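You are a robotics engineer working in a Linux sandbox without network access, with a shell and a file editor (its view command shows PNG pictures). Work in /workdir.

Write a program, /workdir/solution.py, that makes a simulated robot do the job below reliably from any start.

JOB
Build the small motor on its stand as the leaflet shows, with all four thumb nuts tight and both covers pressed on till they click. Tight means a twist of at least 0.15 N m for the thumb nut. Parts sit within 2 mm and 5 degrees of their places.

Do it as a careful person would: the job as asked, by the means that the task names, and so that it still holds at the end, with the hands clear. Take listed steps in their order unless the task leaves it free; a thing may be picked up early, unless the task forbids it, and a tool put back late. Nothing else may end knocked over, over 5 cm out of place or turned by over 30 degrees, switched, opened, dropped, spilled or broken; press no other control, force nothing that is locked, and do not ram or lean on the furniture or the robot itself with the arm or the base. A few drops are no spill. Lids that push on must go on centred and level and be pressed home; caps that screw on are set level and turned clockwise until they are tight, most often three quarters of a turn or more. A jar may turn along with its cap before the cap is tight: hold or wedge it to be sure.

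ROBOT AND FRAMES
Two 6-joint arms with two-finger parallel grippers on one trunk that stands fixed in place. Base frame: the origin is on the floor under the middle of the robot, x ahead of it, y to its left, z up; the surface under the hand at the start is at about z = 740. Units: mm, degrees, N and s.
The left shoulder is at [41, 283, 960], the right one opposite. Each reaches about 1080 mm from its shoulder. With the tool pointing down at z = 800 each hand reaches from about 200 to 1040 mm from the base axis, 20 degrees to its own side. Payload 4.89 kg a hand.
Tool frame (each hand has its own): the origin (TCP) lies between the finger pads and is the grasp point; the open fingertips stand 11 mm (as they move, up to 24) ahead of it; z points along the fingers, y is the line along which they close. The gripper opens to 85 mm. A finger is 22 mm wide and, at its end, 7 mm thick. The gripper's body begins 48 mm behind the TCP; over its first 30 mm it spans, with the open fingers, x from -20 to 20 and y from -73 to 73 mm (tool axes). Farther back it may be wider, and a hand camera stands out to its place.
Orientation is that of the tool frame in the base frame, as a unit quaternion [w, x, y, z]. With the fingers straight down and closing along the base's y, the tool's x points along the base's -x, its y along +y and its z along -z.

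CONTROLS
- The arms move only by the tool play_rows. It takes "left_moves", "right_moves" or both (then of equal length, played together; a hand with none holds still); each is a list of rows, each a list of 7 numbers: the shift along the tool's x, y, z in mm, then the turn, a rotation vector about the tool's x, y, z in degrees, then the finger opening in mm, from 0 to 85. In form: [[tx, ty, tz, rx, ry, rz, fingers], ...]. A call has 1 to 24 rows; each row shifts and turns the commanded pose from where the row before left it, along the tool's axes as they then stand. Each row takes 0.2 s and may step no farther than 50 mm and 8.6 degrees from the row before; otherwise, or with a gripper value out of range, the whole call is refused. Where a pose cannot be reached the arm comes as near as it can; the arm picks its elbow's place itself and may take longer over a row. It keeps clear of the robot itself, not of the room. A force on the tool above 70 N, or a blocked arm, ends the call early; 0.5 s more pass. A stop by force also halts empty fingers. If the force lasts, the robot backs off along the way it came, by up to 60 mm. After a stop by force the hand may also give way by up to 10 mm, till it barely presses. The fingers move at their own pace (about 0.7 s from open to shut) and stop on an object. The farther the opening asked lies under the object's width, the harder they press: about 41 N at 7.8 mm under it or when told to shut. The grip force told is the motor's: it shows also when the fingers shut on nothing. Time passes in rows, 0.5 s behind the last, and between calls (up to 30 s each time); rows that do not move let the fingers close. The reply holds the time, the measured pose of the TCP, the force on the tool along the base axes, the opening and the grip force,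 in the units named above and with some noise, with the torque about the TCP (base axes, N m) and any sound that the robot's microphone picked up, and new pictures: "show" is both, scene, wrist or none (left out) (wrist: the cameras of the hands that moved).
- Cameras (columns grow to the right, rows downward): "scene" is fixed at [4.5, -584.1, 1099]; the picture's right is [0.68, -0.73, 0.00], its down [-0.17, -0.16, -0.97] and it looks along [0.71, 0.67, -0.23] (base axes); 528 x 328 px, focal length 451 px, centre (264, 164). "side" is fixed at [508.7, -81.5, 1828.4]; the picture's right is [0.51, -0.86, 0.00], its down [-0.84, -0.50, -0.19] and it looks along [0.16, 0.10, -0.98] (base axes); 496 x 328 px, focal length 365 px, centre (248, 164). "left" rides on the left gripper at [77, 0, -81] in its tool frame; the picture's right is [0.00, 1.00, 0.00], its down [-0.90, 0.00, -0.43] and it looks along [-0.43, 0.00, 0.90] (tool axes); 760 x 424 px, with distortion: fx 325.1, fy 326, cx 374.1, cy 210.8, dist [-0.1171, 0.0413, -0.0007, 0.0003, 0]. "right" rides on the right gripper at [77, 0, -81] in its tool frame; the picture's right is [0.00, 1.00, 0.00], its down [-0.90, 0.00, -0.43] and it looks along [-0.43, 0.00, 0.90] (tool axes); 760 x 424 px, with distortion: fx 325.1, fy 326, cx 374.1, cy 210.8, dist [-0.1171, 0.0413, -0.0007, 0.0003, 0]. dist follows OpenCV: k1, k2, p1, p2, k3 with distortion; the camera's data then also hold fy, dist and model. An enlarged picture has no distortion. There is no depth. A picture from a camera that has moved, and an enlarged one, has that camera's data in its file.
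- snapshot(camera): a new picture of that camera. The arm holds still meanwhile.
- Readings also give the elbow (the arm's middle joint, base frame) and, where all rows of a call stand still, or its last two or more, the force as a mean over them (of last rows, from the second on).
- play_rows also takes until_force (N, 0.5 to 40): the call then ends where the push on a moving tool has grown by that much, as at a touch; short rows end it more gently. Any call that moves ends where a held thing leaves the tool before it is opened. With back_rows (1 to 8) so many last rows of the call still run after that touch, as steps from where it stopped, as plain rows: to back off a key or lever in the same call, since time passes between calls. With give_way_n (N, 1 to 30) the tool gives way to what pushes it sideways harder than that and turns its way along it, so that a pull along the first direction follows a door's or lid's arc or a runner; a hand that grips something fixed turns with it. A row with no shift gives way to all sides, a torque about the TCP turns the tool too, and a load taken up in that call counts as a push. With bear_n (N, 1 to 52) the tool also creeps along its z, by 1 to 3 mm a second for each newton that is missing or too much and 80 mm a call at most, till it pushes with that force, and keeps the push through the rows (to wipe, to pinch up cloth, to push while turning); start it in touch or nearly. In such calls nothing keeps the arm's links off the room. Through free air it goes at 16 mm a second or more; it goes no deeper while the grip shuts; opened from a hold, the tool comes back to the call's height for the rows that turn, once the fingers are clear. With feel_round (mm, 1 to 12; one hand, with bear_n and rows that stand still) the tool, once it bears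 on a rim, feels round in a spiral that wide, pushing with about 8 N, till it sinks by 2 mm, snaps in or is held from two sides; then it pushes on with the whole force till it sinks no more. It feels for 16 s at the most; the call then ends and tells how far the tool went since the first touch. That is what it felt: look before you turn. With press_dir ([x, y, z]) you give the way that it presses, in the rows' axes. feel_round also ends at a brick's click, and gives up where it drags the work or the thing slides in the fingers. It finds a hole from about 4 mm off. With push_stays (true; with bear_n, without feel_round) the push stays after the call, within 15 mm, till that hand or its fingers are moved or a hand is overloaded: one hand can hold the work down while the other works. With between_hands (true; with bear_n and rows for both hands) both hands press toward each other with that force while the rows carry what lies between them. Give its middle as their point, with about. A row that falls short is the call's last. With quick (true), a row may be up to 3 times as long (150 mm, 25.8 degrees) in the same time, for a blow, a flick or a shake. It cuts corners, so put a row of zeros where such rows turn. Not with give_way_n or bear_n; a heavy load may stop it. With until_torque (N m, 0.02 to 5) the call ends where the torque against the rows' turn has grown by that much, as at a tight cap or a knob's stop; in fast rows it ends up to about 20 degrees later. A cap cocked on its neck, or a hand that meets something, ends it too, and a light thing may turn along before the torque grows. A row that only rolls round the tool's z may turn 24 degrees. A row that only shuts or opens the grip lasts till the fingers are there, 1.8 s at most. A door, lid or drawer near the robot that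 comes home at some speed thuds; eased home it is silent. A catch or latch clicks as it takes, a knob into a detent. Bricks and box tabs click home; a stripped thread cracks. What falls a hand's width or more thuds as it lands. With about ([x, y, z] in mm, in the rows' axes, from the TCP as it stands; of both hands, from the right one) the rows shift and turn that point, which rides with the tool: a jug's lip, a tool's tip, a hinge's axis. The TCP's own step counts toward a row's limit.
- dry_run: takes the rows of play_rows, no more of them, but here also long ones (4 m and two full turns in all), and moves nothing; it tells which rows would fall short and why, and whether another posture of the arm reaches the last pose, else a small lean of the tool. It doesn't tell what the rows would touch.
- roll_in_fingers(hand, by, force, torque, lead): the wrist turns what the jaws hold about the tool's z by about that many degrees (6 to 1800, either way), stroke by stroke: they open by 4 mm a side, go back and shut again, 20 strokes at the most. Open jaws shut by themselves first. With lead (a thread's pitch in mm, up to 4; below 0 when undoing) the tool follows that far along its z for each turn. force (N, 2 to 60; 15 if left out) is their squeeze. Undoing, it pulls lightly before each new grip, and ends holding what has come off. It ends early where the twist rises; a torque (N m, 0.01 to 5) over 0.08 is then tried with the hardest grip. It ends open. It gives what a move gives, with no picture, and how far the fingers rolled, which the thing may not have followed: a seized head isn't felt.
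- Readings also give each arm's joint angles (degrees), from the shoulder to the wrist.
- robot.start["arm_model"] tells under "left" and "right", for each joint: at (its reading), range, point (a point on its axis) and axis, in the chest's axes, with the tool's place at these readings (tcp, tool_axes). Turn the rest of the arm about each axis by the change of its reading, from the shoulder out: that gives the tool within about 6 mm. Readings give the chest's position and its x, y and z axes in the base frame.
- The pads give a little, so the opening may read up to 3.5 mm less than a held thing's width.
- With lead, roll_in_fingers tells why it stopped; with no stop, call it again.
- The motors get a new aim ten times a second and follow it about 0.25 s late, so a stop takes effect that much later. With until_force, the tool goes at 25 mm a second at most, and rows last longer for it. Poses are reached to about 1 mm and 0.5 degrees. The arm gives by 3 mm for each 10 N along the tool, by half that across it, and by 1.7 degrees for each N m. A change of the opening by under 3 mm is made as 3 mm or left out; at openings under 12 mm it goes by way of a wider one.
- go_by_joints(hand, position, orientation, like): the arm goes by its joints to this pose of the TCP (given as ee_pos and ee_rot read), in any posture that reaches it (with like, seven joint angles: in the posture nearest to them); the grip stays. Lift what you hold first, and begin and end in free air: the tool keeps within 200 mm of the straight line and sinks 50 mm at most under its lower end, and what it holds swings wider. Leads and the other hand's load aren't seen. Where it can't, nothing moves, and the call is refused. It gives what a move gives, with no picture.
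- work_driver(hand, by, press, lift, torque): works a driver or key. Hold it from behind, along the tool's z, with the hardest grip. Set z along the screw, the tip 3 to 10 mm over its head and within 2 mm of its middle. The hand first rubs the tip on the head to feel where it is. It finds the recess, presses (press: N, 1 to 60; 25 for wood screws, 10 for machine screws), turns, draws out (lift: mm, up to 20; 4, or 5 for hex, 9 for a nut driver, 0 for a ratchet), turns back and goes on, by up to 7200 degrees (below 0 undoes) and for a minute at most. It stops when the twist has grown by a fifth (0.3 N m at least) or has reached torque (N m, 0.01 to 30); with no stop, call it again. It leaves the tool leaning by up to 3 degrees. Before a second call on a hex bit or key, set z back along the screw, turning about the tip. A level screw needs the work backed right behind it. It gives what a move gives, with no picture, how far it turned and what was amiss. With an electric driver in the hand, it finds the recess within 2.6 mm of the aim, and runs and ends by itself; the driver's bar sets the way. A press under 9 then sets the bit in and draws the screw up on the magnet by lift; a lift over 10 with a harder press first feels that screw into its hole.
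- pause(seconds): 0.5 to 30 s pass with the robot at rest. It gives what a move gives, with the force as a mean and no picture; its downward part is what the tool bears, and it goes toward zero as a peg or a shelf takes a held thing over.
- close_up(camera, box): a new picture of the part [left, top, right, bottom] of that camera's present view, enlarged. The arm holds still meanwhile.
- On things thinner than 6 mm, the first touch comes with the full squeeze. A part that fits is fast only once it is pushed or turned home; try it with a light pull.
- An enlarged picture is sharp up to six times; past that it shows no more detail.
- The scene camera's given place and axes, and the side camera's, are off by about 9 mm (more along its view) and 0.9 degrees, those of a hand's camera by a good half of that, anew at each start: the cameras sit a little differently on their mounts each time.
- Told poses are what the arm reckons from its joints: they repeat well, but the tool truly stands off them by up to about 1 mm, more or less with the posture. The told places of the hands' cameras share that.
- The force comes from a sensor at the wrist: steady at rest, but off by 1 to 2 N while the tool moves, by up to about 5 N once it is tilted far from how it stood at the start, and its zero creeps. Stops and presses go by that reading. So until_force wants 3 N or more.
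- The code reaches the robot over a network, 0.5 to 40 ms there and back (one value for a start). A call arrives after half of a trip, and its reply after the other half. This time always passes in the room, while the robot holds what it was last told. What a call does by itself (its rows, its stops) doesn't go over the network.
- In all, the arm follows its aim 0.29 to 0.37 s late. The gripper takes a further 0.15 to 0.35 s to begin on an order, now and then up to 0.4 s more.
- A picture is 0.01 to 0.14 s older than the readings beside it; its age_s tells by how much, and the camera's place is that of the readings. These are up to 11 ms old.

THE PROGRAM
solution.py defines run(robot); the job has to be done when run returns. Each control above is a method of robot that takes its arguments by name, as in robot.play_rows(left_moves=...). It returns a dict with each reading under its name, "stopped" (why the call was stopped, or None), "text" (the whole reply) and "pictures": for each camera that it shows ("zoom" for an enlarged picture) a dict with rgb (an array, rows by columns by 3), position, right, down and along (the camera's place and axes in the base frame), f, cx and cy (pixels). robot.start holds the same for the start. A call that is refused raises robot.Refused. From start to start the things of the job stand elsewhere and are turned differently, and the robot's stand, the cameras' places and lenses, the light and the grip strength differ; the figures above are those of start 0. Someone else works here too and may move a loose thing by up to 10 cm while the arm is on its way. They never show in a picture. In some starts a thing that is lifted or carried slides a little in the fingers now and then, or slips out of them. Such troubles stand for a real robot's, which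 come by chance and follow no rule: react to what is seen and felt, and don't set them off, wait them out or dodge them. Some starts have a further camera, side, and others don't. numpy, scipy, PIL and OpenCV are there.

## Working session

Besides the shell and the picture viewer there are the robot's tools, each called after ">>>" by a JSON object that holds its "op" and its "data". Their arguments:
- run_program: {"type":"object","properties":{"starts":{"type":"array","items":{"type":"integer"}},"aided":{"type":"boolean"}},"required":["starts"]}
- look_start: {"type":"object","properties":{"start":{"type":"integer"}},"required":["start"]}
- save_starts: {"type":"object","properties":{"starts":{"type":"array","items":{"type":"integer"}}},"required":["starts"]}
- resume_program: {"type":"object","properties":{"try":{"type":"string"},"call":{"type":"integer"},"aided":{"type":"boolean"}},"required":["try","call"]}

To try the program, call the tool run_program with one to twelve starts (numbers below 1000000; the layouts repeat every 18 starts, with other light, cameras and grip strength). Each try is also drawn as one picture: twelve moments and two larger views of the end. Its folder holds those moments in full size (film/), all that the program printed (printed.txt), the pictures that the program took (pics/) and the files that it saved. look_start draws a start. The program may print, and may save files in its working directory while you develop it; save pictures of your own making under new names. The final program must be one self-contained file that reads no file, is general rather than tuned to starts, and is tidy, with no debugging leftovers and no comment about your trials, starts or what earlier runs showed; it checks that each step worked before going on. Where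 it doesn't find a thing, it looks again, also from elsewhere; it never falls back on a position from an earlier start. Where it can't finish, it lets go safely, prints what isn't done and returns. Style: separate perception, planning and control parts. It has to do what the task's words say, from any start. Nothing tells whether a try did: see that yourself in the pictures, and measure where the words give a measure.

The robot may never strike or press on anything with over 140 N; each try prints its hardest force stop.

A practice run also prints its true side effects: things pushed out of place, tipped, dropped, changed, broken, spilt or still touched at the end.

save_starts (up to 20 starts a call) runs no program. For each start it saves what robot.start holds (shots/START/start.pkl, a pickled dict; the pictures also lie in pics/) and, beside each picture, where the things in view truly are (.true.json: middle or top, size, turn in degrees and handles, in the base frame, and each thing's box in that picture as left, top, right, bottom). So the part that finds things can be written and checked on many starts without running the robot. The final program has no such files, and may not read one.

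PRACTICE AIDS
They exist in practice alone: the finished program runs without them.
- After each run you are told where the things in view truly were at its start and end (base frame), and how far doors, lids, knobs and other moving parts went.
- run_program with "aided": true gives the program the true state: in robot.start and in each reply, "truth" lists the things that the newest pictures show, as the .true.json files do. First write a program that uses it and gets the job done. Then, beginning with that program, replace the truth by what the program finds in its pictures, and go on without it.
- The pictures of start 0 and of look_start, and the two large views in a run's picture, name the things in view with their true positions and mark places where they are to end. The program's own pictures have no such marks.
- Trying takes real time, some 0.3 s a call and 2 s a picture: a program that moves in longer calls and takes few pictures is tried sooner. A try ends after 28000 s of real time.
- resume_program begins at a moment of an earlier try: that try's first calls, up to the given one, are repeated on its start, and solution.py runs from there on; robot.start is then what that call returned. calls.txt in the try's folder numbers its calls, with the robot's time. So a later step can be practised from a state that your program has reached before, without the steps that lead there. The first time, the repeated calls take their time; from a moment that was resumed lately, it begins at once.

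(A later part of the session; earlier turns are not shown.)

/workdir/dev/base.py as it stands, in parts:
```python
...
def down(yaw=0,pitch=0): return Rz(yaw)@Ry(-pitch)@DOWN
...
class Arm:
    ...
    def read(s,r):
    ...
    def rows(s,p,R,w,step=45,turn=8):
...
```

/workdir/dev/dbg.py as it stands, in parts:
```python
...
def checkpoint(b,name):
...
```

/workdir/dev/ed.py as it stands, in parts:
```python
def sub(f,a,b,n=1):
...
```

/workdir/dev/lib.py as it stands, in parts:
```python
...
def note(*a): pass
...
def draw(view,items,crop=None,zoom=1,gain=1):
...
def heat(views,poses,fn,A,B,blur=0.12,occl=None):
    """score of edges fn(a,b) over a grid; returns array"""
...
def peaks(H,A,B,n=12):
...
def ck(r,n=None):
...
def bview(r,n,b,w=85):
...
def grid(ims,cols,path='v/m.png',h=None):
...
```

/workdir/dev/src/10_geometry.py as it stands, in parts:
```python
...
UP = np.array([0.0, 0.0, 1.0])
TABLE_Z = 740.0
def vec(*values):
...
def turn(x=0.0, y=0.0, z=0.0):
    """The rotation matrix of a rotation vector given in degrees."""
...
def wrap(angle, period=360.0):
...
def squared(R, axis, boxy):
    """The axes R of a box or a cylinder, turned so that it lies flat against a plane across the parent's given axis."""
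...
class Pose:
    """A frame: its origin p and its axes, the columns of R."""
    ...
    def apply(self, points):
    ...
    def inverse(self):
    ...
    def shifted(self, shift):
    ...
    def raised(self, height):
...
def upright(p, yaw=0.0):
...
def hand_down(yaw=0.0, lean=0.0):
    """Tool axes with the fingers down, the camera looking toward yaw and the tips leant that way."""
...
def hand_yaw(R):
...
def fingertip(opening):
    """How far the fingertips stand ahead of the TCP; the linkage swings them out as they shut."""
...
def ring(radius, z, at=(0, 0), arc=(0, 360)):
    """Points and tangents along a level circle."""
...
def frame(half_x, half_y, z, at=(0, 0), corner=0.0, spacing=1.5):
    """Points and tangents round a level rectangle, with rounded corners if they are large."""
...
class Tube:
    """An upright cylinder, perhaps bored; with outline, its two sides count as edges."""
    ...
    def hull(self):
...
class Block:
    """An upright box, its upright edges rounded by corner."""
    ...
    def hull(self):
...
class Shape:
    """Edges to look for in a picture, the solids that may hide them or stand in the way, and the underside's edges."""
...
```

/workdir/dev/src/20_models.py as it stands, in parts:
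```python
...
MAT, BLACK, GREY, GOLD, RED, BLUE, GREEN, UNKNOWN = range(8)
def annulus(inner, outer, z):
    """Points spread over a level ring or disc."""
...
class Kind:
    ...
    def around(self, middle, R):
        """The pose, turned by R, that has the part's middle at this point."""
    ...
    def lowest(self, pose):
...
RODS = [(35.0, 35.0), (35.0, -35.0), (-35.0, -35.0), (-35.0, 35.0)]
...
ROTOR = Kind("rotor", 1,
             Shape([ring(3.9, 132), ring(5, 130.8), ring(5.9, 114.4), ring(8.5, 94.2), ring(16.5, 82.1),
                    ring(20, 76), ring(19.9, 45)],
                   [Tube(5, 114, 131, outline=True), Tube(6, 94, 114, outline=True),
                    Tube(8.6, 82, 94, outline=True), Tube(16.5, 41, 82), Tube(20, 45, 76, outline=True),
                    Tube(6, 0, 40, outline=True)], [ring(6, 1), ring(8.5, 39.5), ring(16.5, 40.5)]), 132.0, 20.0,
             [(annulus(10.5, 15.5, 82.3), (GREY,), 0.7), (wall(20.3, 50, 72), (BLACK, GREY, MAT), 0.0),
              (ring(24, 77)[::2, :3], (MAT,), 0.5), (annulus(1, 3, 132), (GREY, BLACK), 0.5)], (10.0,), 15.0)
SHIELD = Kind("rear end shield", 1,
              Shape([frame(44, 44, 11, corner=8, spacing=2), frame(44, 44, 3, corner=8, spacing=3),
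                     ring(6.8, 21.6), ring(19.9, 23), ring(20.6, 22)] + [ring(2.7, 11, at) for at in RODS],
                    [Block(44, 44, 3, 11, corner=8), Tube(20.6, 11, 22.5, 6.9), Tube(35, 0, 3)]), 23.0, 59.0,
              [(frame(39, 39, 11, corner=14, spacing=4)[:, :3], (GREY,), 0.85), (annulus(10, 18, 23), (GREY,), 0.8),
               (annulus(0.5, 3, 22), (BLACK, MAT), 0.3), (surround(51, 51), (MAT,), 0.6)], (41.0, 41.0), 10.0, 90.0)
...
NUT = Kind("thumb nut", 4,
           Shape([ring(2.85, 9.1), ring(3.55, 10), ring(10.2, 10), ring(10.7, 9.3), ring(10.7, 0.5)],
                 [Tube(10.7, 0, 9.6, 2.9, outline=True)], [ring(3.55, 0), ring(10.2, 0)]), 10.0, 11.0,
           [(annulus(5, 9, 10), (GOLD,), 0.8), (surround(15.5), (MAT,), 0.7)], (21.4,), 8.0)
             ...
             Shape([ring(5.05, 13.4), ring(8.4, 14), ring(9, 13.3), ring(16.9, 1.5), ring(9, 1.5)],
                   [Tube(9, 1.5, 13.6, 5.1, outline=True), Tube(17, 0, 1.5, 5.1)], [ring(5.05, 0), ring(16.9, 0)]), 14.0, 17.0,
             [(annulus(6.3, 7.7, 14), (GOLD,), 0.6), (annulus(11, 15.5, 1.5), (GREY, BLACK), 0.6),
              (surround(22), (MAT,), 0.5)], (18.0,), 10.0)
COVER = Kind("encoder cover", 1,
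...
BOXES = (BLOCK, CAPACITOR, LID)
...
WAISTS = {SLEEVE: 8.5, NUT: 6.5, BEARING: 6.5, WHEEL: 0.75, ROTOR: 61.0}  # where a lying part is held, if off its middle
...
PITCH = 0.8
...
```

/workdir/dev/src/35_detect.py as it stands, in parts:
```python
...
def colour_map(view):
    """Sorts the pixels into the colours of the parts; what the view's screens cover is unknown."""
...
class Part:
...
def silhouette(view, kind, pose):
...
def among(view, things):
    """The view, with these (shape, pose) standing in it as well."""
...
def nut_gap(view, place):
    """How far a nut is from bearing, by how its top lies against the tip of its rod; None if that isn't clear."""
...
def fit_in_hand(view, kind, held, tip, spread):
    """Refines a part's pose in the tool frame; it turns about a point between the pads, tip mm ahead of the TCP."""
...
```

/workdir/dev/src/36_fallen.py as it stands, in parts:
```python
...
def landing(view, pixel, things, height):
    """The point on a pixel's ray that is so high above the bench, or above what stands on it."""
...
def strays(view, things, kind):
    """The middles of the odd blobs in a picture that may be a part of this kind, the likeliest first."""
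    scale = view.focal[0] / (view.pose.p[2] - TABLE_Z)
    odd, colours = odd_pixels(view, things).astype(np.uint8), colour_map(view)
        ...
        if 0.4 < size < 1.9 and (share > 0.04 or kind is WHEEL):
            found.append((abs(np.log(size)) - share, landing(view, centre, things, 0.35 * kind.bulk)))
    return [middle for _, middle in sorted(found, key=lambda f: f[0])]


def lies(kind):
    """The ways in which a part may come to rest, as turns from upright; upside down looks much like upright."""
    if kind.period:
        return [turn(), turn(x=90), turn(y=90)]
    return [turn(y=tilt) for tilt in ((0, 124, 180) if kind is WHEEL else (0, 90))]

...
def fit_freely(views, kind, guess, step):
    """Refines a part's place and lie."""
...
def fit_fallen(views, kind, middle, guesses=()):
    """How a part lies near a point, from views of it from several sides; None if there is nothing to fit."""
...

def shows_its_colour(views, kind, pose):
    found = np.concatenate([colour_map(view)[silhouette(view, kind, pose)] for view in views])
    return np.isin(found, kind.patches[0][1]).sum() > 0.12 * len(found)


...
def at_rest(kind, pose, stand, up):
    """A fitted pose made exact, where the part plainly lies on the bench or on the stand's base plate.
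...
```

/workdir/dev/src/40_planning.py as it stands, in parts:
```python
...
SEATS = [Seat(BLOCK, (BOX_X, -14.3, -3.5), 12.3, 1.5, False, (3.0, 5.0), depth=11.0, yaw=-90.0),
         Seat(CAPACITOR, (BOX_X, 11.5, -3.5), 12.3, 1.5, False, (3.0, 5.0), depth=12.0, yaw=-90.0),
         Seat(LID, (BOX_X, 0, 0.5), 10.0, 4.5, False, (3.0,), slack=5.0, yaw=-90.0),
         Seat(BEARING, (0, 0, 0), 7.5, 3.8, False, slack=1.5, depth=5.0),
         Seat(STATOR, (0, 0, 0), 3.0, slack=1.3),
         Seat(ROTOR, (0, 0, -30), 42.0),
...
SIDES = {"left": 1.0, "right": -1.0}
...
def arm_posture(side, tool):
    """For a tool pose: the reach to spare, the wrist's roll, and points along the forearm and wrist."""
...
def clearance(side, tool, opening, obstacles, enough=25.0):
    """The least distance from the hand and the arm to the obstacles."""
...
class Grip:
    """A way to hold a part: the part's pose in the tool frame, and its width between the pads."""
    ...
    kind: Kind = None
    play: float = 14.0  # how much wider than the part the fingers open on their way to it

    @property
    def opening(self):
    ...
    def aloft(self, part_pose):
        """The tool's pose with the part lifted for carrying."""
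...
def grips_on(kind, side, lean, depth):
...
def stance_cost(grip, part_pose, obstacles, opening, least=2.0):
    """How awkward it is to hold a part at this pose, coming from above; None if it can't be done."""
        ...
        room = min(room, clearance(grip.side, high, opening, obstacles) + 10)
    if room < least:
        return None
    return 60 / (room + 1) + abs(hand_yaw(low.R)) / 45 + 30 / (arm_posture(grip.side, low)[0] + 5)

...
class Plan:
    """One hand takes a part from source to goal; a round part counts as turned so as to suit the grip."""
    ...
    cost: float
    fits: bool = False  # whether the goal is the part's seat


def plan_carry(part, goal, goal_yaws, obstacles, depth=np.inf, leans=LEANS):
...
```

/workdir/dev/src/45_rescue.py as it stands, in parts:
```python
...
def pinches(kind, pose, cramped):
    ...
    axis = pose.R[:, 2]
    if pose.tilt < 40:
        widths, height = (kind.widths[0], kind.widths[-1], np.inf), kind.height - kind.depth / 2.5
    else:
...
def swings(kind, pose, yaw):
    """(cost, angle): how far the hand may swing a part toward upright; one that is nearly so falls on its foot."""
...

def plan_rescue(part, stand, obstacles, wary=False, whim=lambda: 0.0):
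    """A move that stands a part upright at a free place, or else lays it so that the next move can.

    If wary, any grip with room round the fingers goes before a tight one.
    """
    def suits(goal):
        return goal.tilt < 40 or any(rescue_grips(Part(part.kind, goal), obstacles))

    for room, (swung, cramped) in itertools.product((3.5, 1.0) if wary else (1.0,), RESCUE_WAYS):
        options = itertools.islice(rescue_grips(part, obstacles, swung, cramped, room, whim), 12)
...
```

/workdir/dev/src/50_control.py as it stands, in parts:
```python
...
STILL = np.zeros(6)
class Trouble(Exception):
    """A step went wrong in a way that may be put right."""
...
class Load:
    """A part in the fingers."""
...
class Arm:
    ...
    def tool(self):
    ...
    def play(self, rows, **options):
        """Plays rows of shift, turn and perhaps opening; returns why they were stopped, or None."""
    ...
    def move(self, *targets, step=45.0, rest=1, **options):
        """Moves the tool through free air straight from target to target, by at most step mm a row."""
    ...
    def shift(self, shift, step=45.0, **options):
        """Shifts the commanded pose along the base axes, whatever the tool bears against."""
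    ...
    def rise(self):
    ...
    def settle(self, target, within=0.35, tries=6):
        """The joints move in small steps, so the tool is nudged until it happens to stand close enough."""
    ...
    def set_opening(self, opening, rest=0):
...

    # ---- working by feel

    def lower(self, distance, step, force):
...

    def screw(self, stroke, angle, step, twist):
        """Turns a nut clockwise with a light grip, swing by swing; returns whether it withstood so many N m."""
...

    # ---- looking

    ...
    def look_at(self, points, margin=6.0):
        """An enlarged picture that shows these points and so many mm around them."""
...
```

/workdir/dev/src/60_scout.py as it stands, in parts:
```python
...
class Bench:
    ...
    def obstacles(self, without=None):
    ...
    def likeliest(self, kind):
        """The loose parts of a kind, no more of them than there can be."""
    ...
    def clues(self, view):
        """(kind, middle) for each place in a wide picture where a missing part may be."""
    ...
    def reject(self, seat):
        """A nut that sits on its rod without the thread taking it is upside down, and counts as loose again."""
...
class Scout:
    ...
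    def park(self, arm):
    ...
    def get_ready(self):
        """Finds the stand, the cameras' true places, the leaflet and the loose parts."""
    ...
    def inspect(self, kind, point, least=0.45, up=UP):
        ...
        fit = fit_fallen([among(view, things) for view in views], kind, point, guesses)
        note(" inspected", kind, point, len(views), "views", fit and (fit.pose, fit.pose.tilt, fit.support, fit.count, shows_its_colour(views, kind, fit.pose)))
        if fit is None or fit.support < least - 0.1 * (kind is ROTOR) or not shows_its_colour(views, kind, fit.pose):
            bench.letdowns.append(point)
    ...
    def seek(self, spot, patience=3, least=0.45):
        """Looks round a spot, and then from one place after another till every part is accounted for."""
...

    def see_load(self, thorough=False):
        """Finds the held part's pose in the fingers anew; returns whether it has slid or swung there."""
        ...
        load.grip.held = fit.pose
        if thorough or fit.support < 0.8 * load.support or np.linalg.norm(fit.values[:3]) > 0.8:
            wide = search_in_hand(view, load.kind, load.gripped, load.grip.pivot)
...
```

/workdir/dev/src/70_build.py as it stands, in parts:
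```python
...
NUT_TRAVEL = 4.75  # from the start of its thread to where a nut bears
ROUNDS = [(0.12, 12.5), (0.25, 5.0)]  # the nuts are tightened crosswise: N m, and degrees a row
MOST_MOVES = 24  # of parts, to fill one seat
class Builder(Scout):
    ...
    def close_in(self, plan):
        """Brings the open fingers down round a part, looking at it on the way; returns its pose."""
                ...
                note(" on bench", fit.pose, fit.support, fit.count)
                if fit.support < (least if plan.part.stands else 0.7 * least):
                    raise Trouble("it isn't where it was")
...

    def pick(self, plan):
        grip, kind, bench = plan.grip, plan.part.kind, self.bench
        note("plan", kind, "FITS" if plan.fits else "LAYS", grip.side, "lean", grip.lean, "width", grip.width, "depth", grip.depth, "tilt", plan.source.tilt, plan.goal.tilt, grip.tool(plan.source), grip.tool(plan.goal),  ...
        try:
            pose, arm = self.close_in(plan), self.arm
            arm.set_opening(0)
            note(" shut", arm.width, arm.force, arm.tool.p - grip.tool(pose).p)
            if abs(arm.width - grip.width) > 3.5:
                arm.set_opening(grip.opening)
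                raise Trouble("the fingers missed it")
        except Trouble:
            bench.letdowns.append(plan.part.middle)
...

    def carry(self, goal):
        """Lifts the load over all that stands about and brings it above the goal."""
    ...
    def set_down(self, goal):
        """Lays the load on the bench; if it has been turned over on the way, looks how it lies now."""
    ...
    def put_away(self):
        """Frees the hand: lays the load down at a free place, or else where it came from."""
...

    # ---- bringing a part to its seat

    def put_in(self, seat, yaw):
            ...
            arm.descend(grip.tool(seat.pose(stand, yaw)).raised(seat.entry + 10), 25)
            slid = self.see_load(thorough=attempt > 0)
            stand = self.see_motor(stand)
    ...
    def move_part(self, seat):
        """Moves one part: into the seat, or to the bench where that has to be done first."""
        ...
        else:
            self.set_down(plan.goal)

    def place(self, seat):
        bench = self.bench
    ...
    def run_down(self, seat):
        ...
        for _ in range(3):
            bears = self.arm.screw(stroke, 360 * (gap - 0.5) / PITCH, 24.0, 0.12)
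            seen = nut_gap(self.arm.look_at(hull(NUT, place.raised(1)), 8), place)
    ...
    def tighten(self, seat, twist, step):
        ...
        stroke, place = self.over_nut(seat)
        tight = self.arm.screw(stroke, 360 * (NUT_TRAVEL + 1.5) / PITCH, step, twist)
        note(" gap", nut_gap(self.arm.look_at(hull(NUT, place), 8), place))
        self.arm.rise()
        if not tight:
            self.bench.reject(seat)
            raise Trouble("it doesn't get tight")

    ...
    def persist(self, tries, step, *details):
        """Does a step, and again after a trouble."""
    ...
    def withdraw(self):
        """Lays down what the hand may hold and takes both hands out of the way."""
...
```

```bash
cd /workdir/dev; export OMP_NUM_THREADS=1 OPENBLAS_NUM_THREADS=1; cat ed.py; cat > a1.py <<'EOF'
from lib import *
ims=[]
sh=Shape([frame(44, 44, 11, corner=8, spacing=2), frame(44, 44, 3, corner=8, spacing=3)],[Block(44, 44, 3, 11, corner=8), Tube(20.6, 11, 22.5, 6.9)],[ring(2.7,3,at) for at in RODS])
V=[];P=[]
for r,ns,c,yaw in (('026_start4',(348,350,353),(721,-180,751.5),-34),('026_start13',(351,353,356),(869,-130,751.5),-148)):
    b=ck(r,ns[-1]); views=[bview(r,n,b) for n in ns]
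    k=copy.copy(SHIELD); k.shape=sh
    f=max((fit_freely(views,k,k.around(vec(*c),turn(z=y)@turn(x=180)),3) for y in (yaw,-yaw)),key=lambda f:f.support); print(f.pose,f.support,b.arms['right'].level)
    V+=views; P+=[f.pose]*3
A=np.arange(4,42,.1); B=np.arange(-3,24,.25)
H=heat(V,P,circ,A,B); print(peaks(H,A,B,16))
grid([draw(v,[(sh,p)]) for v,p in zip(V,P)],3,h=300)
EOF
python a1.py
```

```text
def sub(f,a,b,n=1):
    f='/workdir/dev/src/'+[x for x in __import__('os').listdir('/workdir/dev/src') if x.startswith(f)][0]
    s=open(f).read(); assert s.count(a)>=1,(f,a); assert n==0 or s.count(a)==n,(f,a,s.count(a)); open(f,'w').write(s.replace(a,b))
<[ 720.93 -179.16  763.34] r[-172.02   52.67    0.  ]> 0.9118257261410788 741.289752497043
<[ 868.88 -130.56  763.22] r[  49.67 -172.99   -0.05]> 0.9027081243731193 740.7539842089501
(6.90,15.50):0.90 (7.80,14.25):0.83 (16.10,2.75):0.72 (35.40,-0.25):0.69 (33.70,0.00):0.66 (36.70,2.50):0.66 (36.90,3.50):0.64 (34.60,1.25):0.63 (36.80,0.50):0.60 (33.30,3.00):0.60 (4.90,18.50):0.58 (35.40,2.25):0.57 (6.00,19.75):0.55 (5.60,19.00):0.55 (34.40,4.50):0.55 (35.90,5.75):0.55
```

```bash
cd /workdir/dev; cat > e1.py <<'EOF'
from ed import sub
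# models
sub('20','''                    [Block(44, 44, 3, 11, corner=8), Tube(20.6, 11, 22.5, 6.9), Tube(35, 0, 3)]), 23.0, 59.0,''',
'''                    [Block(44, 44, 3, 11, corner=8), Tube(20.6, 11, 22.5, 6.9), Tube(35.4, 0, 3, 33.7)],
                    [ring(35.4, 0), ring(33.7, 0), ring(16.1, 3)] + [ring(2.7, 3, at) for at in RODS]), 23.0, 59.0,''')
sub('20','''(annulus(1, 3, 132), (GREY, BLACK), 0.5)], (10.0,), 15.0)''','''(annulus(1, 3, 132), (GREY, BLACK), 0.0)], (10.0,), 15.0)''')
sub('20','''                   [Tube(9, 1.5, 13.6, 5.1, outline=True), Tube(17, 0, 1.5, 5.1)], [ring(5.05, 0), ring(16.9, 0)]), 14.0, 17.0,
''','''                   [Tube(9, 1.5, 13.6, 5.1, outline=True), Tube(17, 0, 1.5, 5.1)],
                   [ring(5.05, 0), ring(16.9, 0)]), 14.0, 17.0,
''')
# fallen
sub('36','''        return [turn(), turn(x=90), turn(y=90)]
''','''        return [turn(), turn(x=90), turn(x=180) if kind is SHIELD else turn(y=90)]
''')
sub('36','''    """The ways in which a part may come to rest, as turns from upright; upside down looks much like upright."""''',
'''    """The ways in which a part may come to rest, as turns from upright; most look much the same upside down."""''')
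sub('36','''            found.append((abs(np.log(size)) - share, landing(view, centre, things, 0.35 * kind.bulk)))
''','''            heights = [0.35 * kind.bulk] + [WAISTS[ROTOR]] * (kind is ROTOR)
            found += [(abs(np.log(size)) - share, landing(view, centre, things, height)) for height in heights]
''')
sub('36','''def shows_its_colour(views, kind, pose):
    found = np.concatenate([colour_map(view)[silhouette(view, kind, pose)] for view in views])
    return np.isin(found, kind.patches[0][1]).sum() > 0.12 * len(found)
''','''def convinces(fit, views, kind, least):
    """Whether a fit shows the part. The shiny rotor has faint edges, and the motor has many that match by chance."""
    found = np.concatenate([colour_map(view)[silhouette(view, kind, fit.pose)] for view in views])
    in_colour = np.isin(found, kind.patches[0][1]).sum() > 0.12 * len(found)
    least += 0.08 * (kind.lowest(fit.pose) > TABLE_Z + 20) - 0.1 * (kind is ROTOR)
    return fit.support > (least if in_colour else 0.66)
''')
sub('60','''fit.count, shows_its_colour(views, kind, fit.pose)))
        if fit is None or fit.support < least - 0.1 * (kind is ROTOR) or not shows_its_colour(views, kind, fit.pose):''',
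'''fit.count, convinces(fit, views, kind, least)))
        if fit is None or not convinces(fit, views, kind, least):''')
# in-hand search
sub('60','def see_load(self, thorough=False):','def see_load(self):')
sub('60','if thorough or fit.support','if fit.support')
sub('70','slid = self.see_load(thorough=attempt > 0)','slid = self.see_load()')
# planning
sub('40','''    if room < least:
        return None
    return 60''','''    if room < least or (room < 24 and any(clearance(grip.side, low.raised(lift), opening, obstacles, 2.0) < least / 2
                                          for lift in (20, 40, 60, 80))):
        return None
    return 60''')
sub('40','''    play: float = 14.0  # how much wider than the part the fingers open on their way to it
''','''    play: float = 14.0  # how much wider than the part the fingers open on their way to it
    aside: float = 0.0  # how far the part's middle lies off the middle between the pads
''')
sub('40','''    fits: bool = False  # whether the goal is the part's seat
''','''    fits: bool = False  # whether the goal is the part's seat
    taker: Grip = None  # the other hand's grip, if the goal is in the air and that hand takes the part over
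''')
sub('45','''    if pose.tilt < 40:
        widths''','''    if pose.tilt < 40 or kind is SHIELD:
        widths''')
sub('45','''def plan_rescue(part''','''def plan_handover(part, grips, takers, obstacles):
    """One hand takes a part with one of the grips and holds it out level; the other takes it from its far side."""
    plans = []
    for grip in grips:
        cost = stance_cost(grip, part.pose, obstacles, grip.opening)
        if cost is not None:
            sign = SIDES[grip.side]
            goal = Pose((680, -100 * sign, 1000), hand_down(-60 * sign, 90)) @ grip.held
            taker = max((other for other in takers if other.side != grip.side), key=lambda g: g.tool(goal).R[2, 0])
            plans.append(Plan(part, grip, part.pose, goal, cost, taker=taker))
    return min(plans, key=lambda plan: plan.cost, default=None)


def shield_grips():
    """The grips on the rear end shield from its underside, between its bearing's seat and its edge; and by its boss."""
    under = [Grip(side, 0.0, Pose((0, aside, fingertip(31.0) - 11), turn(z=yaw)), 31.0, 8.0, SHIELD, aside=aside)
             for side, yaw, aside in itertools.product(SIDES, (0, 90, 180, 270), (-28.0, 28.0))]
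    return under, [grip for side in SIDES for grip, _ in grips_on(SHIELD, side, 0.0, np.inf)]


def plan_rescue(part''')
sub('45','''    If wary, any grip with room round the fingers goes before a tight one.
    """
''','''    If wary, any grip with room round the fingers goes before a tight one. The end shield is too wide to be swung up
    from upside down, so it goes from hand to hand.
    """
''')
sub('45','''    for room, (swung, cramped) in''','''    if part.kind is SHIELD and part.pose.tilt > 100:
        return plan_handover(part, *shield_grips(), obstacles)
    for room, (swung, cramped) in''')
# control
s=open('src/50_control.py').read()
a=s.index('    def screw('); b=s.index('    # ---- looking')
s=s[:a]+'''    def screw(self, stroke, angle, step, twist, hard):
        """Turns a nut clockwise, swing by swing; returns whether it withstood so many N m.

        A light grip does for a nut that runs free, but slides round one that bears.
        """
        wide = self.opening
        for swing in stroke.swings(angle, step):
            free, yaw = self.torque[2], hand_yaw(self.tool.R)
            self.set_opening(0 if hard else stroke.grip.width - 3.5)
            if abs(self.width - stroke.grip.width) > 3:
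                self.set_opening(wide)
                raise Trouble("the fingers missed it")
            stopped = self.play(stroke.rows(swing, step), until_torque=min(twist, 0.18))
            note("   swing", swing, "yaw", hand_yaw(self.tool.R), stopped and stopped[:14], self.force, self.torque, free, self.width)
            if stopped and any(self.twist_on(stroke) - free > twist for _ in range(8)):
                self.set_opening(wide)
                return True
            self.opening = wide
            self.play([STILL] + stroke.rows(-max(wrap(yaw - hand_yaw(self.tool.R) - 170) + 170, 0.1), 24.0))
        return False

    def twist_on(self, stroke):
        """Turns a little farther and tells the twist that then stays."""
        self.play(stroke.rows(2.5, 2.5))
        note("   on", self.force, self.torque)
        return self.torque[2]

    def comes_off(self):
        """Whether what lies between the fingers follows a light pull; it is left where it was."""
        wide, start = self.opening, self.tool
        self.set_opening(0)
        fast = self.shift(UP * 4, 0.5, until_force=4)
        self.move(start, step=2)
        self.set_opening(wide)
        return not fast

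'''+s[b:]
open('src/50_control.py','w').write(s)
# job
s=open('src/70_build.py').read()
a=s.index('    def pick('); b=s.index('    def carry(')
s=s[:a]+'''    def pick(self, plan):
        note("plan", plan.part.kind, "FITS" if plan.fits else "LAYS", plan.grip.side, "lean", plan.grip.lean, "width", plan.grip.width, "depth", plan.grip.depth, "tilt", plan.source.tilt, plan.goal.tilt, plan.grip.tool(plan.source), plan.grip.tool(plan.goal), plan.cost)
        try:
            self.arms[plan.grip.side].grasp(plan.grip, self.close_in(plan), plan.part.stands)
        except Trouble:
            self.bench.letdowns.append(plan.part.middle)
            raise
        finally:
            self.bench.loose.remove(plan.part)

'''+s[b:]
open('src/70_build.py','w').write(s)
sub('50','''    # ---- working by feel
''','''    def grasp(self, grip, pose, standing):
        """Shuts the fingers on a part, and sees how it lies between them."""
        kind = grip.kind
        self.set_opening(0)
        note(" shut", self.width, self.force, self.tool.p - grip.tool(pose).p)
        if abs(self.width - grip.width) > 3.5:
            self.set_opening(grip.opening)
            raise Trouble("the fingers missed it")
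        held = self.tool.inverse() @ pose
        held = kind.around(held.apply(kind.middle) * (1, 0, 1) + (0, grip.aside, 0), squared(held.R, 1, kind in BOXES))
        spread = (1, 0.3, 0.4, 0, 0, 1.5 * bool(kind.period)) if standing else (1.2, 0.3, 1.2, 0, 1, 0)
        fit = fit_in_hand(self.look_at(hull(kind, self.tool @ held), 10), kind, held, grip.pivot, spread)
        note(" gripped", fit.values, fit.support, fit.count)
        grip.held = fit.pose
        self.load = Load(kind, grip, pose, fit.pose, fit.support)

    # ---- working by feel
''')
sub('70','''    # ---- bringing a part to its seat
''','''    def hand_over(self, plan):
        """Holds the load out to the other hand, which turns it the rest of the way and lays it down."""
        giver, taker, back = self.arm, self.arms[plan.taker.side], Pose(-90 * UP)
        out = plan.grip.tool(plan.goal)
        plumb = Pose(out.p, hand_down(hand_yaw(out.R)))
        giver.move(plan.grip.aloft(giver.tool @ plan.grip.held), plumb, out, step=30)
        self.see_load()
        pose = (giver.tool @ plan.grip.held).shifted(taker.stand.p - giver.stand.p)
        tool, taker.opening = plan.taker.tool(pose), plan.taker.opening
        try:
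            taker.move(tool @ back, tool @ Pose(-22 * UP))
            taker.settle(tool @ Pose(-22 * UP), 1.0)
            taker.move(tool, step=3, until_force=6)
            taker.grasp(plan.taker, pose, False)
            giver.set_opening(giver.width + 14)
            self.arm = taker
        finally:
            idle = giver if self.arm is taker else taker
            idle.move(idle.tool @ back, step=15)
            self.park(idle)
        taker.move(plumb, step=30)
        taker.load.source = plan.taker.kind.around(plan.part.middle, plumb.R @ plan.taker.held.R)
        self.put_away()

    # ---- bringing a part to its seat
''')
sub('70','''        else:
            self.set_down(plan.goal)
''','''        elif plan.taker:
            self.hand_over(plan)
        else:
            self.set_down(plan.goal)
''')
sub('70','24.0, 0.12)','24.0, 0.1, hard=False)')
sub('70','''        tight = self.arm.screw(stroke, 360 * (NUT_TRAVEL + 1.5) / PITCH, step, twist)
        note(" gap", nut_gap(self.arm.look_at(hull(NUT, place), 8), place))
        self.arm.rise()
        if not tight:
            self.bench.reject(seat)
            raise''','''        tight = self.arm.screw(stroke, 720, step, twist, hard=True)
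        note(" gap", nut_gap(self.arm.look_at(hull(NUT, place), 8), place))
        if not tight and self.arm.comes_off():
            self.bench.reject(seat)
        self.arm.rise()
        if not tight:
            raise''')
sub('70','ROUNDS = [(0.12, 12.5), (0.25, 5.0)]','ROUNDS = [(0.1, 10.0), (0.23, 4.0)]')
EOF
python e1.py; cat build.py | head -60; cat which.py; ls
```

```text
"""build.py [-final] [-ck FILE] tails...   lines holding only a note(...) call are dropped in the final build"""
import glob,sys,re,base64,ast
a=sys.argv[1:]
s=''.join(open(f).read() for f in sorted(glob.glob('/workdir/dev/src/*.py')))
if a[:1]==['-final']:
    drop=set()
    for n in ast.walk(ast.parse(s)):
        if isinstance(n,ast.Expr) and isinstance(n.value,ast.Call) and getattr(n.value.func,'id','') in('note','checkpoint'):
            drop|=set(range(n.lineno,n.end_lineno+1))
    s=''.join(l for k,l in enumerate(s.splitlines(True),1) if k not in drop)
else:
    ck=None
    if a[:1]==['-ck']: ck=open(glob.glob(a[1])[0],'rb').read(); a=a[2:]
    s+='\nCK=%r\n'%(ck and base64.b64encode(ck))
    for t in ['dbg']+a: s+='\n'+open(f'/workdir/dev/{t}.py').read()
open('/workdir/solution.py','w').write(s); compile(s,'s','exec')
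_STARTS={3: (634, 275, 1062, 611, -316, 1051), 8: (524, 200, 1112, 523, -199, 1085), 5: (533, 174, 1066, 546, -270, 1032), 17: (637, 315, 1104, 538, -157, 1052), 9: (591, 244, 1112, 587, -148, 1032), 2: (631, 323, 1056, 561, -286, 1026), 11: (537, 161, 1029, 669, -304, 1044), 13: (670, 328, 1028, 569, -171, 1078), 6: (606, 260, 1102, 643, -199, 1083), 14: (485, 376, 1018, 558, -54, 1076), 7: (499, 257, 1064, 610, -201, 1069), 0: (515, 222, 1080, 553, -286, 1108), 10: (539, 153, 1108, 702, -364, 1019), 15: (542, 143, 1118, 672, -367, 1079), 12: (642, 400, 1079, 617, -186, 1015), 16: (529, 185, 1093, 556, -281, 1078), 4: (529, 184, 1041, 508, -236, 1116), 1: (645, 206, 1057, 520, -209, 1124)}
def which(b):
    r=b.arm.robot.start; p=vec(*r["left_ee_pos"],*r["right_ee_pos"]); return min(_STARTS,key=lambda s:np.abs(p-_STARTS[s]).sum())
a1.py
base.py
build.py
cal0.py
cal1.py
cal2.py
cal_left.pkl
dbg.py
dbg0.py
dims.py
dims2.py
e1.py
ed.py
fd.py
leaflets.pkl
lib.py
lies.pkl
lies2.pkl
map_013_start2.pkl
map_016_start1.pkl
map_016_start10.pkl
map_016_start13.pkl
map_016_start3.pkl
map_016_start5.pkl
mont.py
old
pm.py
rep.py
src
stands.py
t_cal.py
t_cap.py
t_col.py
t_det.py
t_ik.py
t_l2.py
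t_l3.py
t_lf.py
t_lie.py
t_mod.py
t_mod2.py
t_mod3.py
t_none.py
t_nut.py
t_p2.py
t_plan.py
t_plan2.py
t_post.py
t_res.py
t_show.py
t_st2.py
t_st3.py
t_stray.py
t_sv.py
t_sv2.py
t_sv3.py
t_v.py
truth.py
which.py
x1.py
x10.py
x2.py
x3.py
x4.py
x5.py
x6.py
x7.py
x8.py
x9.py
```

```bash
cd /workdir/dev; export OMP_NUM_THREADS=1 OPENBLAS_NUM_THREADS=1; cat t_plan2.py | head -40; cat > a1.py <<'EOF'
from lib import *
import time
for r,ns,pt in (('026_start4',(339,341,344),(760.9,-172.9,761)),('026_start4',(348,350,353),(717.7,-169.8,761.5)),('026_start13',(351,353,356),(864,-130.4,761.6))):
    b=ck(r,ns[0]); views=[bview(r,n,b) for n in ns]; things=b.bench.obstacles(); t=time.time()
    f=fit_fallen([among(v,things) for v in views],SHIELD,vec(*pt)); print(r,f.pose,f.pose.tilt,f.support,convinces(f,views,SHIELD,.45),time.time()-t)
    part=Part(SHIELD,at_rest(SHIELD,f.pose.shifted(b.bench.stand.p-b.arms['right'].stand.p),b.bench.stand,UP)); print('  ',part.pose)
    p=plan_rescue(part,b.bench.stand,things)
    if p:
        G=p.grip.tool(p.goal); T=p.taker.tool(p.goal); print('  ',p.grip.side,p.grip.tool(p.source),p.cost)
        for side,tool in((p.grip.side,G),(p.taker.side,T),(p.taker.side,T@Pose(-90*UP)),(p.grip.side,G@Pose(-90*UP))):
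            print('    ',side,tool.p,hand_yaw(tool.R),tool.R[:,2],np.round(arm_posture(side,tool)[:2]),clearance(side,tool,55,things))
for r,ns in (('026_start6',(255,264,273,282)),('026_start8',(211,220,229,237))):
    b=ck(r,ns[0])
    for n in ns: print(r,n,[(k.name,p.round()) for k,p in b.bench.clues(bview(r,n,b))])
EOF
python a1.py
```

```text
from t_plan import *
for s in map(int,sys.argv[1:]):
    b=layout(s); o=[]; t0=time.process_time()
    for seat in SEATS:
        n=seat.kind.name.split()[-1][:4]
        for k in range(5):
            if not b.likeliest(seat.kind): o.append(n+'?'); break
            q=plan_move(seat,b,lambda:0)
            if q is None: o.append(n+':NONE'); b.loose.remove(b.likeliest(seat.kind)[0]); break
            b.loose.remove(q.part)
            if q.grip.lean or q.cost>25 or not q.fits: o.append(f"{q.part.kind.name.split()[-1][:4]}:{q.grip.side[0]}{int(q.grip.lean)}/{int(q.cost)}{'' if q.fits else '>'}")
            if q.fits: break
            b.loose.append(Part(q.part.kind,q.goal,1))
        b.fitted.append(seat)
    print(s,ST[s],' '.join(o),'t',round(time.process_time()-t0),flush=True)
026_start4 <[ 739.83 -171.61  761.89] r[-136.83 -114.61   -0.88]> 178.3900296609423 0.1661756040070713 False 43.692140102386475
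   <[ 738.85 -172.57  762.5 ] r[-137.99 -115.58    0.  ]>
   right <[ 743.76 -145.01  775.12] r[ -15.84 -179.3    -0.  ]> 4.032687986225646
     right [ 680.  100. 1000.] 59.99999999999999 [0.5  0.87 0.  ] [242.  -0.] 25.0
     left [ 728.32  127.68 1000.  ] 59.99999999999999 [-0.5  -0.87 -0.  ] [22.  0.] 25.0
     left [ 773.32  205.63 1000.  ] 59.99999999999999 [-0.5  -0.87 -0.  ] [-18.  -0.] 25.0
     right [ 635.     22.06 1000.  ] 59.99999999999999 [0.5  0.87 0.  ] [321.  -0.] 25.0
026_start4 <[ 720.94 -179.14  763.4 ] r[-158.82  -84.38   -0.08]> 179.8341755201268 0.8809980806142035 True 40.197126150131226
   <[ 720.07 -180.37  762.5 ] r[-158.96  -84.45   -0.  ]>
   right <[ 735.74 -157.17  775.12] r[ 52.68 172.12   0.  ]> 6.7168781077546225
     right [ 680.  100. 1000.] 59.99999999999999 [0.5  0.87 0.  ] [242.  -0.] 25.0
     left [ 728.32  127.68 1000.  ] 59.99999999999999 [-0.5  -0.87 -0.  ] [22.  0.] 25.0
     left [ 773.32  205.63 1000.  ] 59.99999999999999 [-0.5  -0.87 -0.  ] [-18.  -0.] 25.0
     right [ 635.     22.06 1000.  ] 59.99999999999999 [0.5  0.87 0.  ] [321.  -0.] 25.0
026_start13 <[ 868.87 -130.54  763.26] r[-172.99  -49.69    0.15]> 179.90682466113245 0.8772298006295908 True 43.17960023880005
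   <[ 870.29 -130.64  762.5 ] r[-173.01  -49.69   -0.  ]>
   right <[ 855.43 -106.91  775.12] r[-49.69 173.01   0.  ]> 3.4358836399643735
     right [ 680.  100. 1000.] 59.99999999999999 [0.5  0.87 0.  ] [242.  -0.] 25.0
     left [ 728.32  127.68 1000.  ] 59.99999999999999 [-0.5  -0.87 -0.  ] [22.  0.] 25.0
     left [ 773.32  205.63 1000.  ] 59.99999999999999 [-0.5  -0.87 -0.  ] [-18.  -0.] 25.0
     right [ 635.     22.06 1000.  ] 59.99999999999999 [0.5  0.87 0.  ] [321.  -0.] 25.0
026_start6 255 [('rotor', array([988., 276., 806.])), ('rotor', array([1012.,  275.,  762.])), ('rotor', array([992., 276., 801.]))]
026_start6 264 [('rotor', array([988., 276., 806.])), ('rotor', array([1018.,  273.,  762.])), ('rotor', array([989., 276., 800.]))]
026_start6 273 []
026_start6 282 [('rotor', array([1000.,  266.,  762.])), ('rotor', array([985., 285., 801.]))]
026_start8 211 [('rotor', array([969., 183., 806.])), ('rotor', array([993., 181., 762.])), ('rotor', array([972., 182., 801.]))]
026_start8 220 [('rotor', array([969., 183., 806.])), ('rotor', array([996., 182., 761.])), ('rotor', array([968., 183., 801.]))]
026_start8 229 [('rotor', array([981., 169., 762.])), ('rotor', array([962., 193., 800.]))]
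026_start8 237 []
```

```bash
cd /workdir/dev; export OMP_NUM_THREADS=1 OPENBLAS_NUM_THREADS=1; python - <<'EOF'
from ed import sub
sub('45','Pose((680, -100 * sign, 1000)','Pose((630, -100 * sign, 1000)')
EOF
cat > x11.py <<'EOF'
# turns the rear shield upside down from hand to hand, then lets the rescue turn it back
def main(b):
    b.get_ready(); checkpoint(b,'ready'); bench=b.bench
    part=bench.likeliest(SHIELD)[0]; under,boss=shield_grips()
    plan=plan_handover(part,boss,under,bench.obstacles(part))
    b.pick(plan); b.hand_over(plan); checkpoint(b,'flipped')
    note('NOW',[(p.pose,p.pose.tilt) for p in bench.likeliest(SHIELD)])
    seat=[s for s in SEATS if s.kind is SHIELD][0]
    def step(seat):
        for _ in range(3):
            if not bench.likeliest(SHIELD): b.seek(b.arm.tool.p)
            if not bench.likeliest(SHIELD)[0].stands: b.move_part(seat)
    b.persist(4,step,seat)
    note('END',[(p.pose,p.pose.tilt) for p in bench.likeliest(SHIELD)]); b.withdraw()
EOF
cat dbg.py | tail -32; python build.py x11; (for s in 12 6 4 10 8 15; do python t_plan2.py $s; done > /tmp/plan.txt 2>&1 &)
```

```text
class _U(pickle.Unpickler):
    def persistent_load(self,k): return self.robot if k[0]=='robot' else self.robot.Refused if k[0]=='refused' else np.zeros(k[1],'u1') if k[0]=='img' else _named()[k]
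    def find_class(self,m,n): return globals()[n] if n in globals() and not m.startswith('numpy') else super().find_class(m,n)
def checkpoint(b,name):
    import sys,types
    m=sys.modules.get(Pose.__module__)
    if m is None or getattr(m,'Pose',None) is not Pose:
        m=types.ModuleType(Pose.__module__); m.__dict__.update(globals()); sys.modules[Pose.__module__]=m
    f=io.BytesIO(); _P(f).dump((_CALLS[0],b)); open(f'ck_{_CALLS[0]:04d}.pkl','wb').write(zlib.compress(f.getvalue()))
    note('CHECKPOINT',name,'real',time.time()-_T0,'cpu',time.process_time())
class _Robot:
    def __init__(s,r): s._r=r; s.start=r.start; s.Refused=r.Refused
    def __getattr__(s,n):
        f=getattr(s._r,n)
        def call(**k):
            t0=time.time(); r=f(**k); _CALLS[0]+=1
            with open('replies.txt','a') as o:
                o.write(f"[{_CALLS[0]}] {n} real={time.time()-t0:.1f} "+' '.join(f"{a}={(str(len(v))+'x'+str(np.round(np.sum(v,0)[:6],2))+str(v[-1][6])) if a.endswith('moves') else v}" for a,v in k.items())+'\n'+'\n'.join('    '+l for l in r.get('text','').splitlines() if not any(w in l for w in('joint angles','elbow','chest')))+'\n')
            for c,p in (r.get('pictures') or {}).items():
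                cv2.imwrite(f'p{_CALLS[0]:04d}.jpg',p['rgb'][...,::-1],[1,94,cv2.IMWRITE_JPEG_SAMPLING_FACTOR,cv2.IMWRITE_JPEG_SAMPLING_FACTOR_444]); _REC.append(0)
                pickle.dump({**{a:b for a,b in p.items() if a!='rgb'},'truth':r.get('truth')},open(f'p{_CALLS[0]:04d}.cam','wb'))
            return r
        return call
def run(robot):
    r=_Robot(robot)
    if CK:
        u=_U(io.BytesIO(zlib.decompress(base64.b64decode(CK)))); u.robot=r; _CALLS[0],b=u.load()
    else: b=Builder(r)
    try: main(b)
    except Exception: note(traceback.format_exc()); print(traceback.format_exc()[-1500:])
    note('END real',time.time()-_T0,'cpu',time.process_time())
def main(b): b.build()
```

>>> {"op": "run_program", "data": {"starts": [4,13,10], "aided": true}}

```text
start 4: the program ran to its end; ended at 252 s after 95 calls; force stops 0; side effects: none; picture: runs/027_start4/film.png
truly, at the start (base frame, mm): ball bearing middle [968.0, 35.0, 745.0], turned 96.0 degrees; finned stator middle [885.0, 382.0, 772.0], turned 32.0 degrees; motor rotor middle [764.0, 395.0, 806.0], turned 180.0 degrees; ball bearing middle [967.0, 250.0, 745.0], turned 27.0 degrees; rear end shield middle [912.0, -148.0, 751.0], turned 22.0 degrees; spacer sleeve middle [736.0, -385.0, 746.0], turned -54.0 degrees; spacer sleeve middle [630.0, -294.0, 746.0], turned -35.0 degrees; spacer sleeve middle [816.0, -375.0, 746.0], turned -122.0 degrees; spacer sleeve middle [665.0, -151.0, 746.0], turned -9.0 degrees; encoder wheel middle [917.0, -345.0, 747.0], turned -151.0 degrees; run capacitor middle [785.0, 194.0, 753.0], turned 138.0 degrees; terminal block middle [652.0, 115.0, 752.0], turned -108.0 degrees; thumb nut middle [683.0, 21.0, 745.0], turned 2.0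 degrees; thumb nut middle [809.0, -230.0, 745.0], turned -13.0 degrees; thumb nut middle [885.0, -238.0, 745.0], turned -9.0 degrees; thumb nut middle [711.0, -108.0, 745.0], turned 72.0 degrees
truly, at the end (base frame, mm): ball bearing middle [968.0, 35.0, 745.0], turned 96.0 degrees; finned stator middle [885.0, 382.0, 772.0], turned 32.0 degrees; motor rotor middle [764.0, 395.0, 806.0], turned 180.0 degrees; ball bearing middle [967.0, 250.0, 745.0], turned 27.0 degrees; rear end shield middle [680.0, 219.0, 751.0], turned 0.0 degrees; spacer sleeve middle [736.0, -385.0, 746.0], turned -54.0 degrees; spacer sleeve middle [630.0, -294.0, 746.0], turned -35.0 degrees; spacer sleeve middle [816.0, -375.0, 746.0], turned -122.0 degrees; spacer sleeve middle [665.0, -151.0, 746.0], turned -9.0 degrees; encoder wheel middle [917.0, -345.0, 747.0], turned -151.0 degrees; run capacitor middle [785.0, 194.0, 753.0], turned 138.0 degrees; terminal block middle [652.0, 115.0, 752.0], turned -108.0 degrees; thumb nut middle [683.0, 21.0, 745.0], turned 2.0 degrees; thumb nut middle [809.0, -230.0, 745.0], turned -13.0 degrees; thumb nut middle [885.0, -238.0, 745.0], turned -9.0 degrees; thumb nut middle [711.0, -108.0, 745.0], turned 72.0 degrees

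start 13: the program ran to its end; ended at 245 s after 95 calls; force stops 0; side effects: none; picture: runs/027_start13/film.png
truly, at the start (base frame, mm): ball bearing middle [629.0, 282.0, 745.0], turned -156.0 degrees; finned stator middle [662.0, 456.0, 772.0], turned 118.0 degrees; motor rotor middle [734.0, 252.0, 806.0], turned -63.0 degrees; ball bearing middle [898.0, 149.0, 745.0], turned 76.0 degrees; rear end shield middle [814.0, -79.0, 751.0], turned 176.0 degrees; spacer sleeve middle [591.0, -207.0, 746.0], turned 129.0 degrees; spacer sleeve middle [777.0, -157.0, 746.0], turned 75.0 degrees; spacer sleeve middle [557.0, -5.0, 746.0], turned -83.0 degrees; spacer sleeve middle [893.0, -93.0, 746.0], turned 105.0 degrees; encoder wheel middle [543.0, -202.0, 747.0], turned 178.0 degrees; run capacitor middle [575.0, -48.0, 753.0], turned -56.0 degrees; terminal block middle [631.0, 336.0, 752.0], turned 5.0 degrees; thumb nut middle [922.0, 26.0, 745.0], turned -128.0 degrees; thumb nut middle [725.0, -166.0, 745.0], turned -133.0 degrees; thumb nut middle [599.0, 230.0, 745.0], turned 132.0 degrees; thumb nut middle [914.0, -198.0, 745.0], turned 39.0 degrees
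truly, at the end (base frame, mm): ball bearing middle [629.0, 282.0, 745.0], turned -156.0 degrees; finned stator middle [662.0, 456.0, 772.0], turned 118.0 degrees; motor rotor middle [734.0, 252.0, 806.0], turned -63.0 degrees; ball bearing middle [898.0, 149.0, 745.0], turned 76.0 degrees; rear end shield middle [690.0, -60.0, 751.0], turned 180.0 degrees; spacer sleeve middle [591.0, -207.0, 746.0], turned 129.0 degrees; spacer sleeve middle [777.0, -157.0, 746.0], turned 75.0 degrees; spacer sleeve middle [893.0, -93.0, 746.0], turned 105.0 degrees; encoder wheel middle [543.0, -202.0, 747.0], turned 178.0 degrees; run capacitor middle [575.0, -48.0, 753.0], turned -56.0 degrees; terminal block middle [631.0, 336.0, 752.0], turned 5.0 degrees; thumb nut middle [922.0, 26.0, 745.0], turned -128.0 degrees; thumb nut middle [725.0, -166.0, 745.0], turned -133.0 degrees; thumb nut middle [599.0, 230.0, 745.0], turned 132.0 degrees; thumb nut middle [914.0, -198.0, 745.0], turned 39.0 degrees; encoder cover middle [600.0, -129.0, 758.0], turned -3.0 degrees

start 10: the program ran to its end; ended at 240 s after 92 calls; force stops 0; side effects: none; picture: runs/027_start10/film.png
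truly, at the start (base frame, mm): ball bearing middle [762.0, 310.0, 745.0], turned -147.0 degrees; finned stator middle [785.0, 464.0, 772.0], turned 0.0 degrees; motor rotor middle [668.0, 211.0, 806.0], turned -114.0 degrees; ball bearing middle [538.0, 87.0, 745.0], turned 91.0 degrees; rear end shield middle [870.0, -288.0, 751.0], turned -106.0 degrees; spacer sleeve middle [599.0, 178.0, 746.0], turned 72.0 degrees; spacer sleeve middle [525.0, -341.0, 746.0], turned -48.0 degrees; spacer sleeve middle [559.0, -139.0, 746.0], turned -82.0 degrees; spacer sleeve middle [643.0, -151.0, 746.0], turned -43.0 degrees; encoder wheel middle [727.0, -128.0, 747.0], turned -109.0 degrees; run capacitor middle [647.0, 354.0, 753.0], turned -33.0 degrees; terminal block middle [495.0, 132.0, 752.0], turned 43.0 degrees; thumb nut middle [580.0, -94.0, 745.0], turned 51.0 degrees; thumb nut middle [819.0, 131.0, 745.0], turned -119.0 degrees; thumb nut middle [655.0, -240.0, 745.0], turned 28.0 degrees; thumb nut middle [648.0, -101.0, 745.0], turned -140.0 degrees
truly, at the end (base frame, mm): ball bearing middle [762.0, 310.0, 745.0], turned -147.0 degrees; finned stator middle [785.0, 464.0, 772.0], turned 0.0 degrees; motor rotor middle [668.0, 211.0, 806.0], turned -114.0 degrees; ball bearing middle [538.0, 87.0, 745.0], turned 91.0 degrees; rear end shield middle [780.0, -280.0, 751.0], turned -90.0 degrees; spacer sleeve middle [525.0, -341.0, 746.0], turned -48.0 degrees; spacer sleeve middle [559.0, -139.0, 746.0], turned -82.0 degrees; spacer sleeve middle [643.0, -151.0, 746.0], turned -43.0 degrees; encoder wheel middle [727.0, -128.0, 747.0], turned -109.0 degrees; run capacitor middle [647.0, 354.0, 753.0], turned -33.0 degrees; terminal block middle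 [495.0, 132.0, 752.0], turned 43.0 degrees; thumb nut middle [580.0, -94.0, 745.0], turned 51.0 degrees; thumb nut middle [819.0, 131.0, 745.0], turned -119.0 degrees; thumb nut middle [655.0, -240.0, 745.0], turned 28.0 degrees; thumb nut middle [648.0, -101.0, 745.0], turned -140.0 degrees; encoder cover middle [695.0, -400.0, 758.0], turned -22.0 degrees
```

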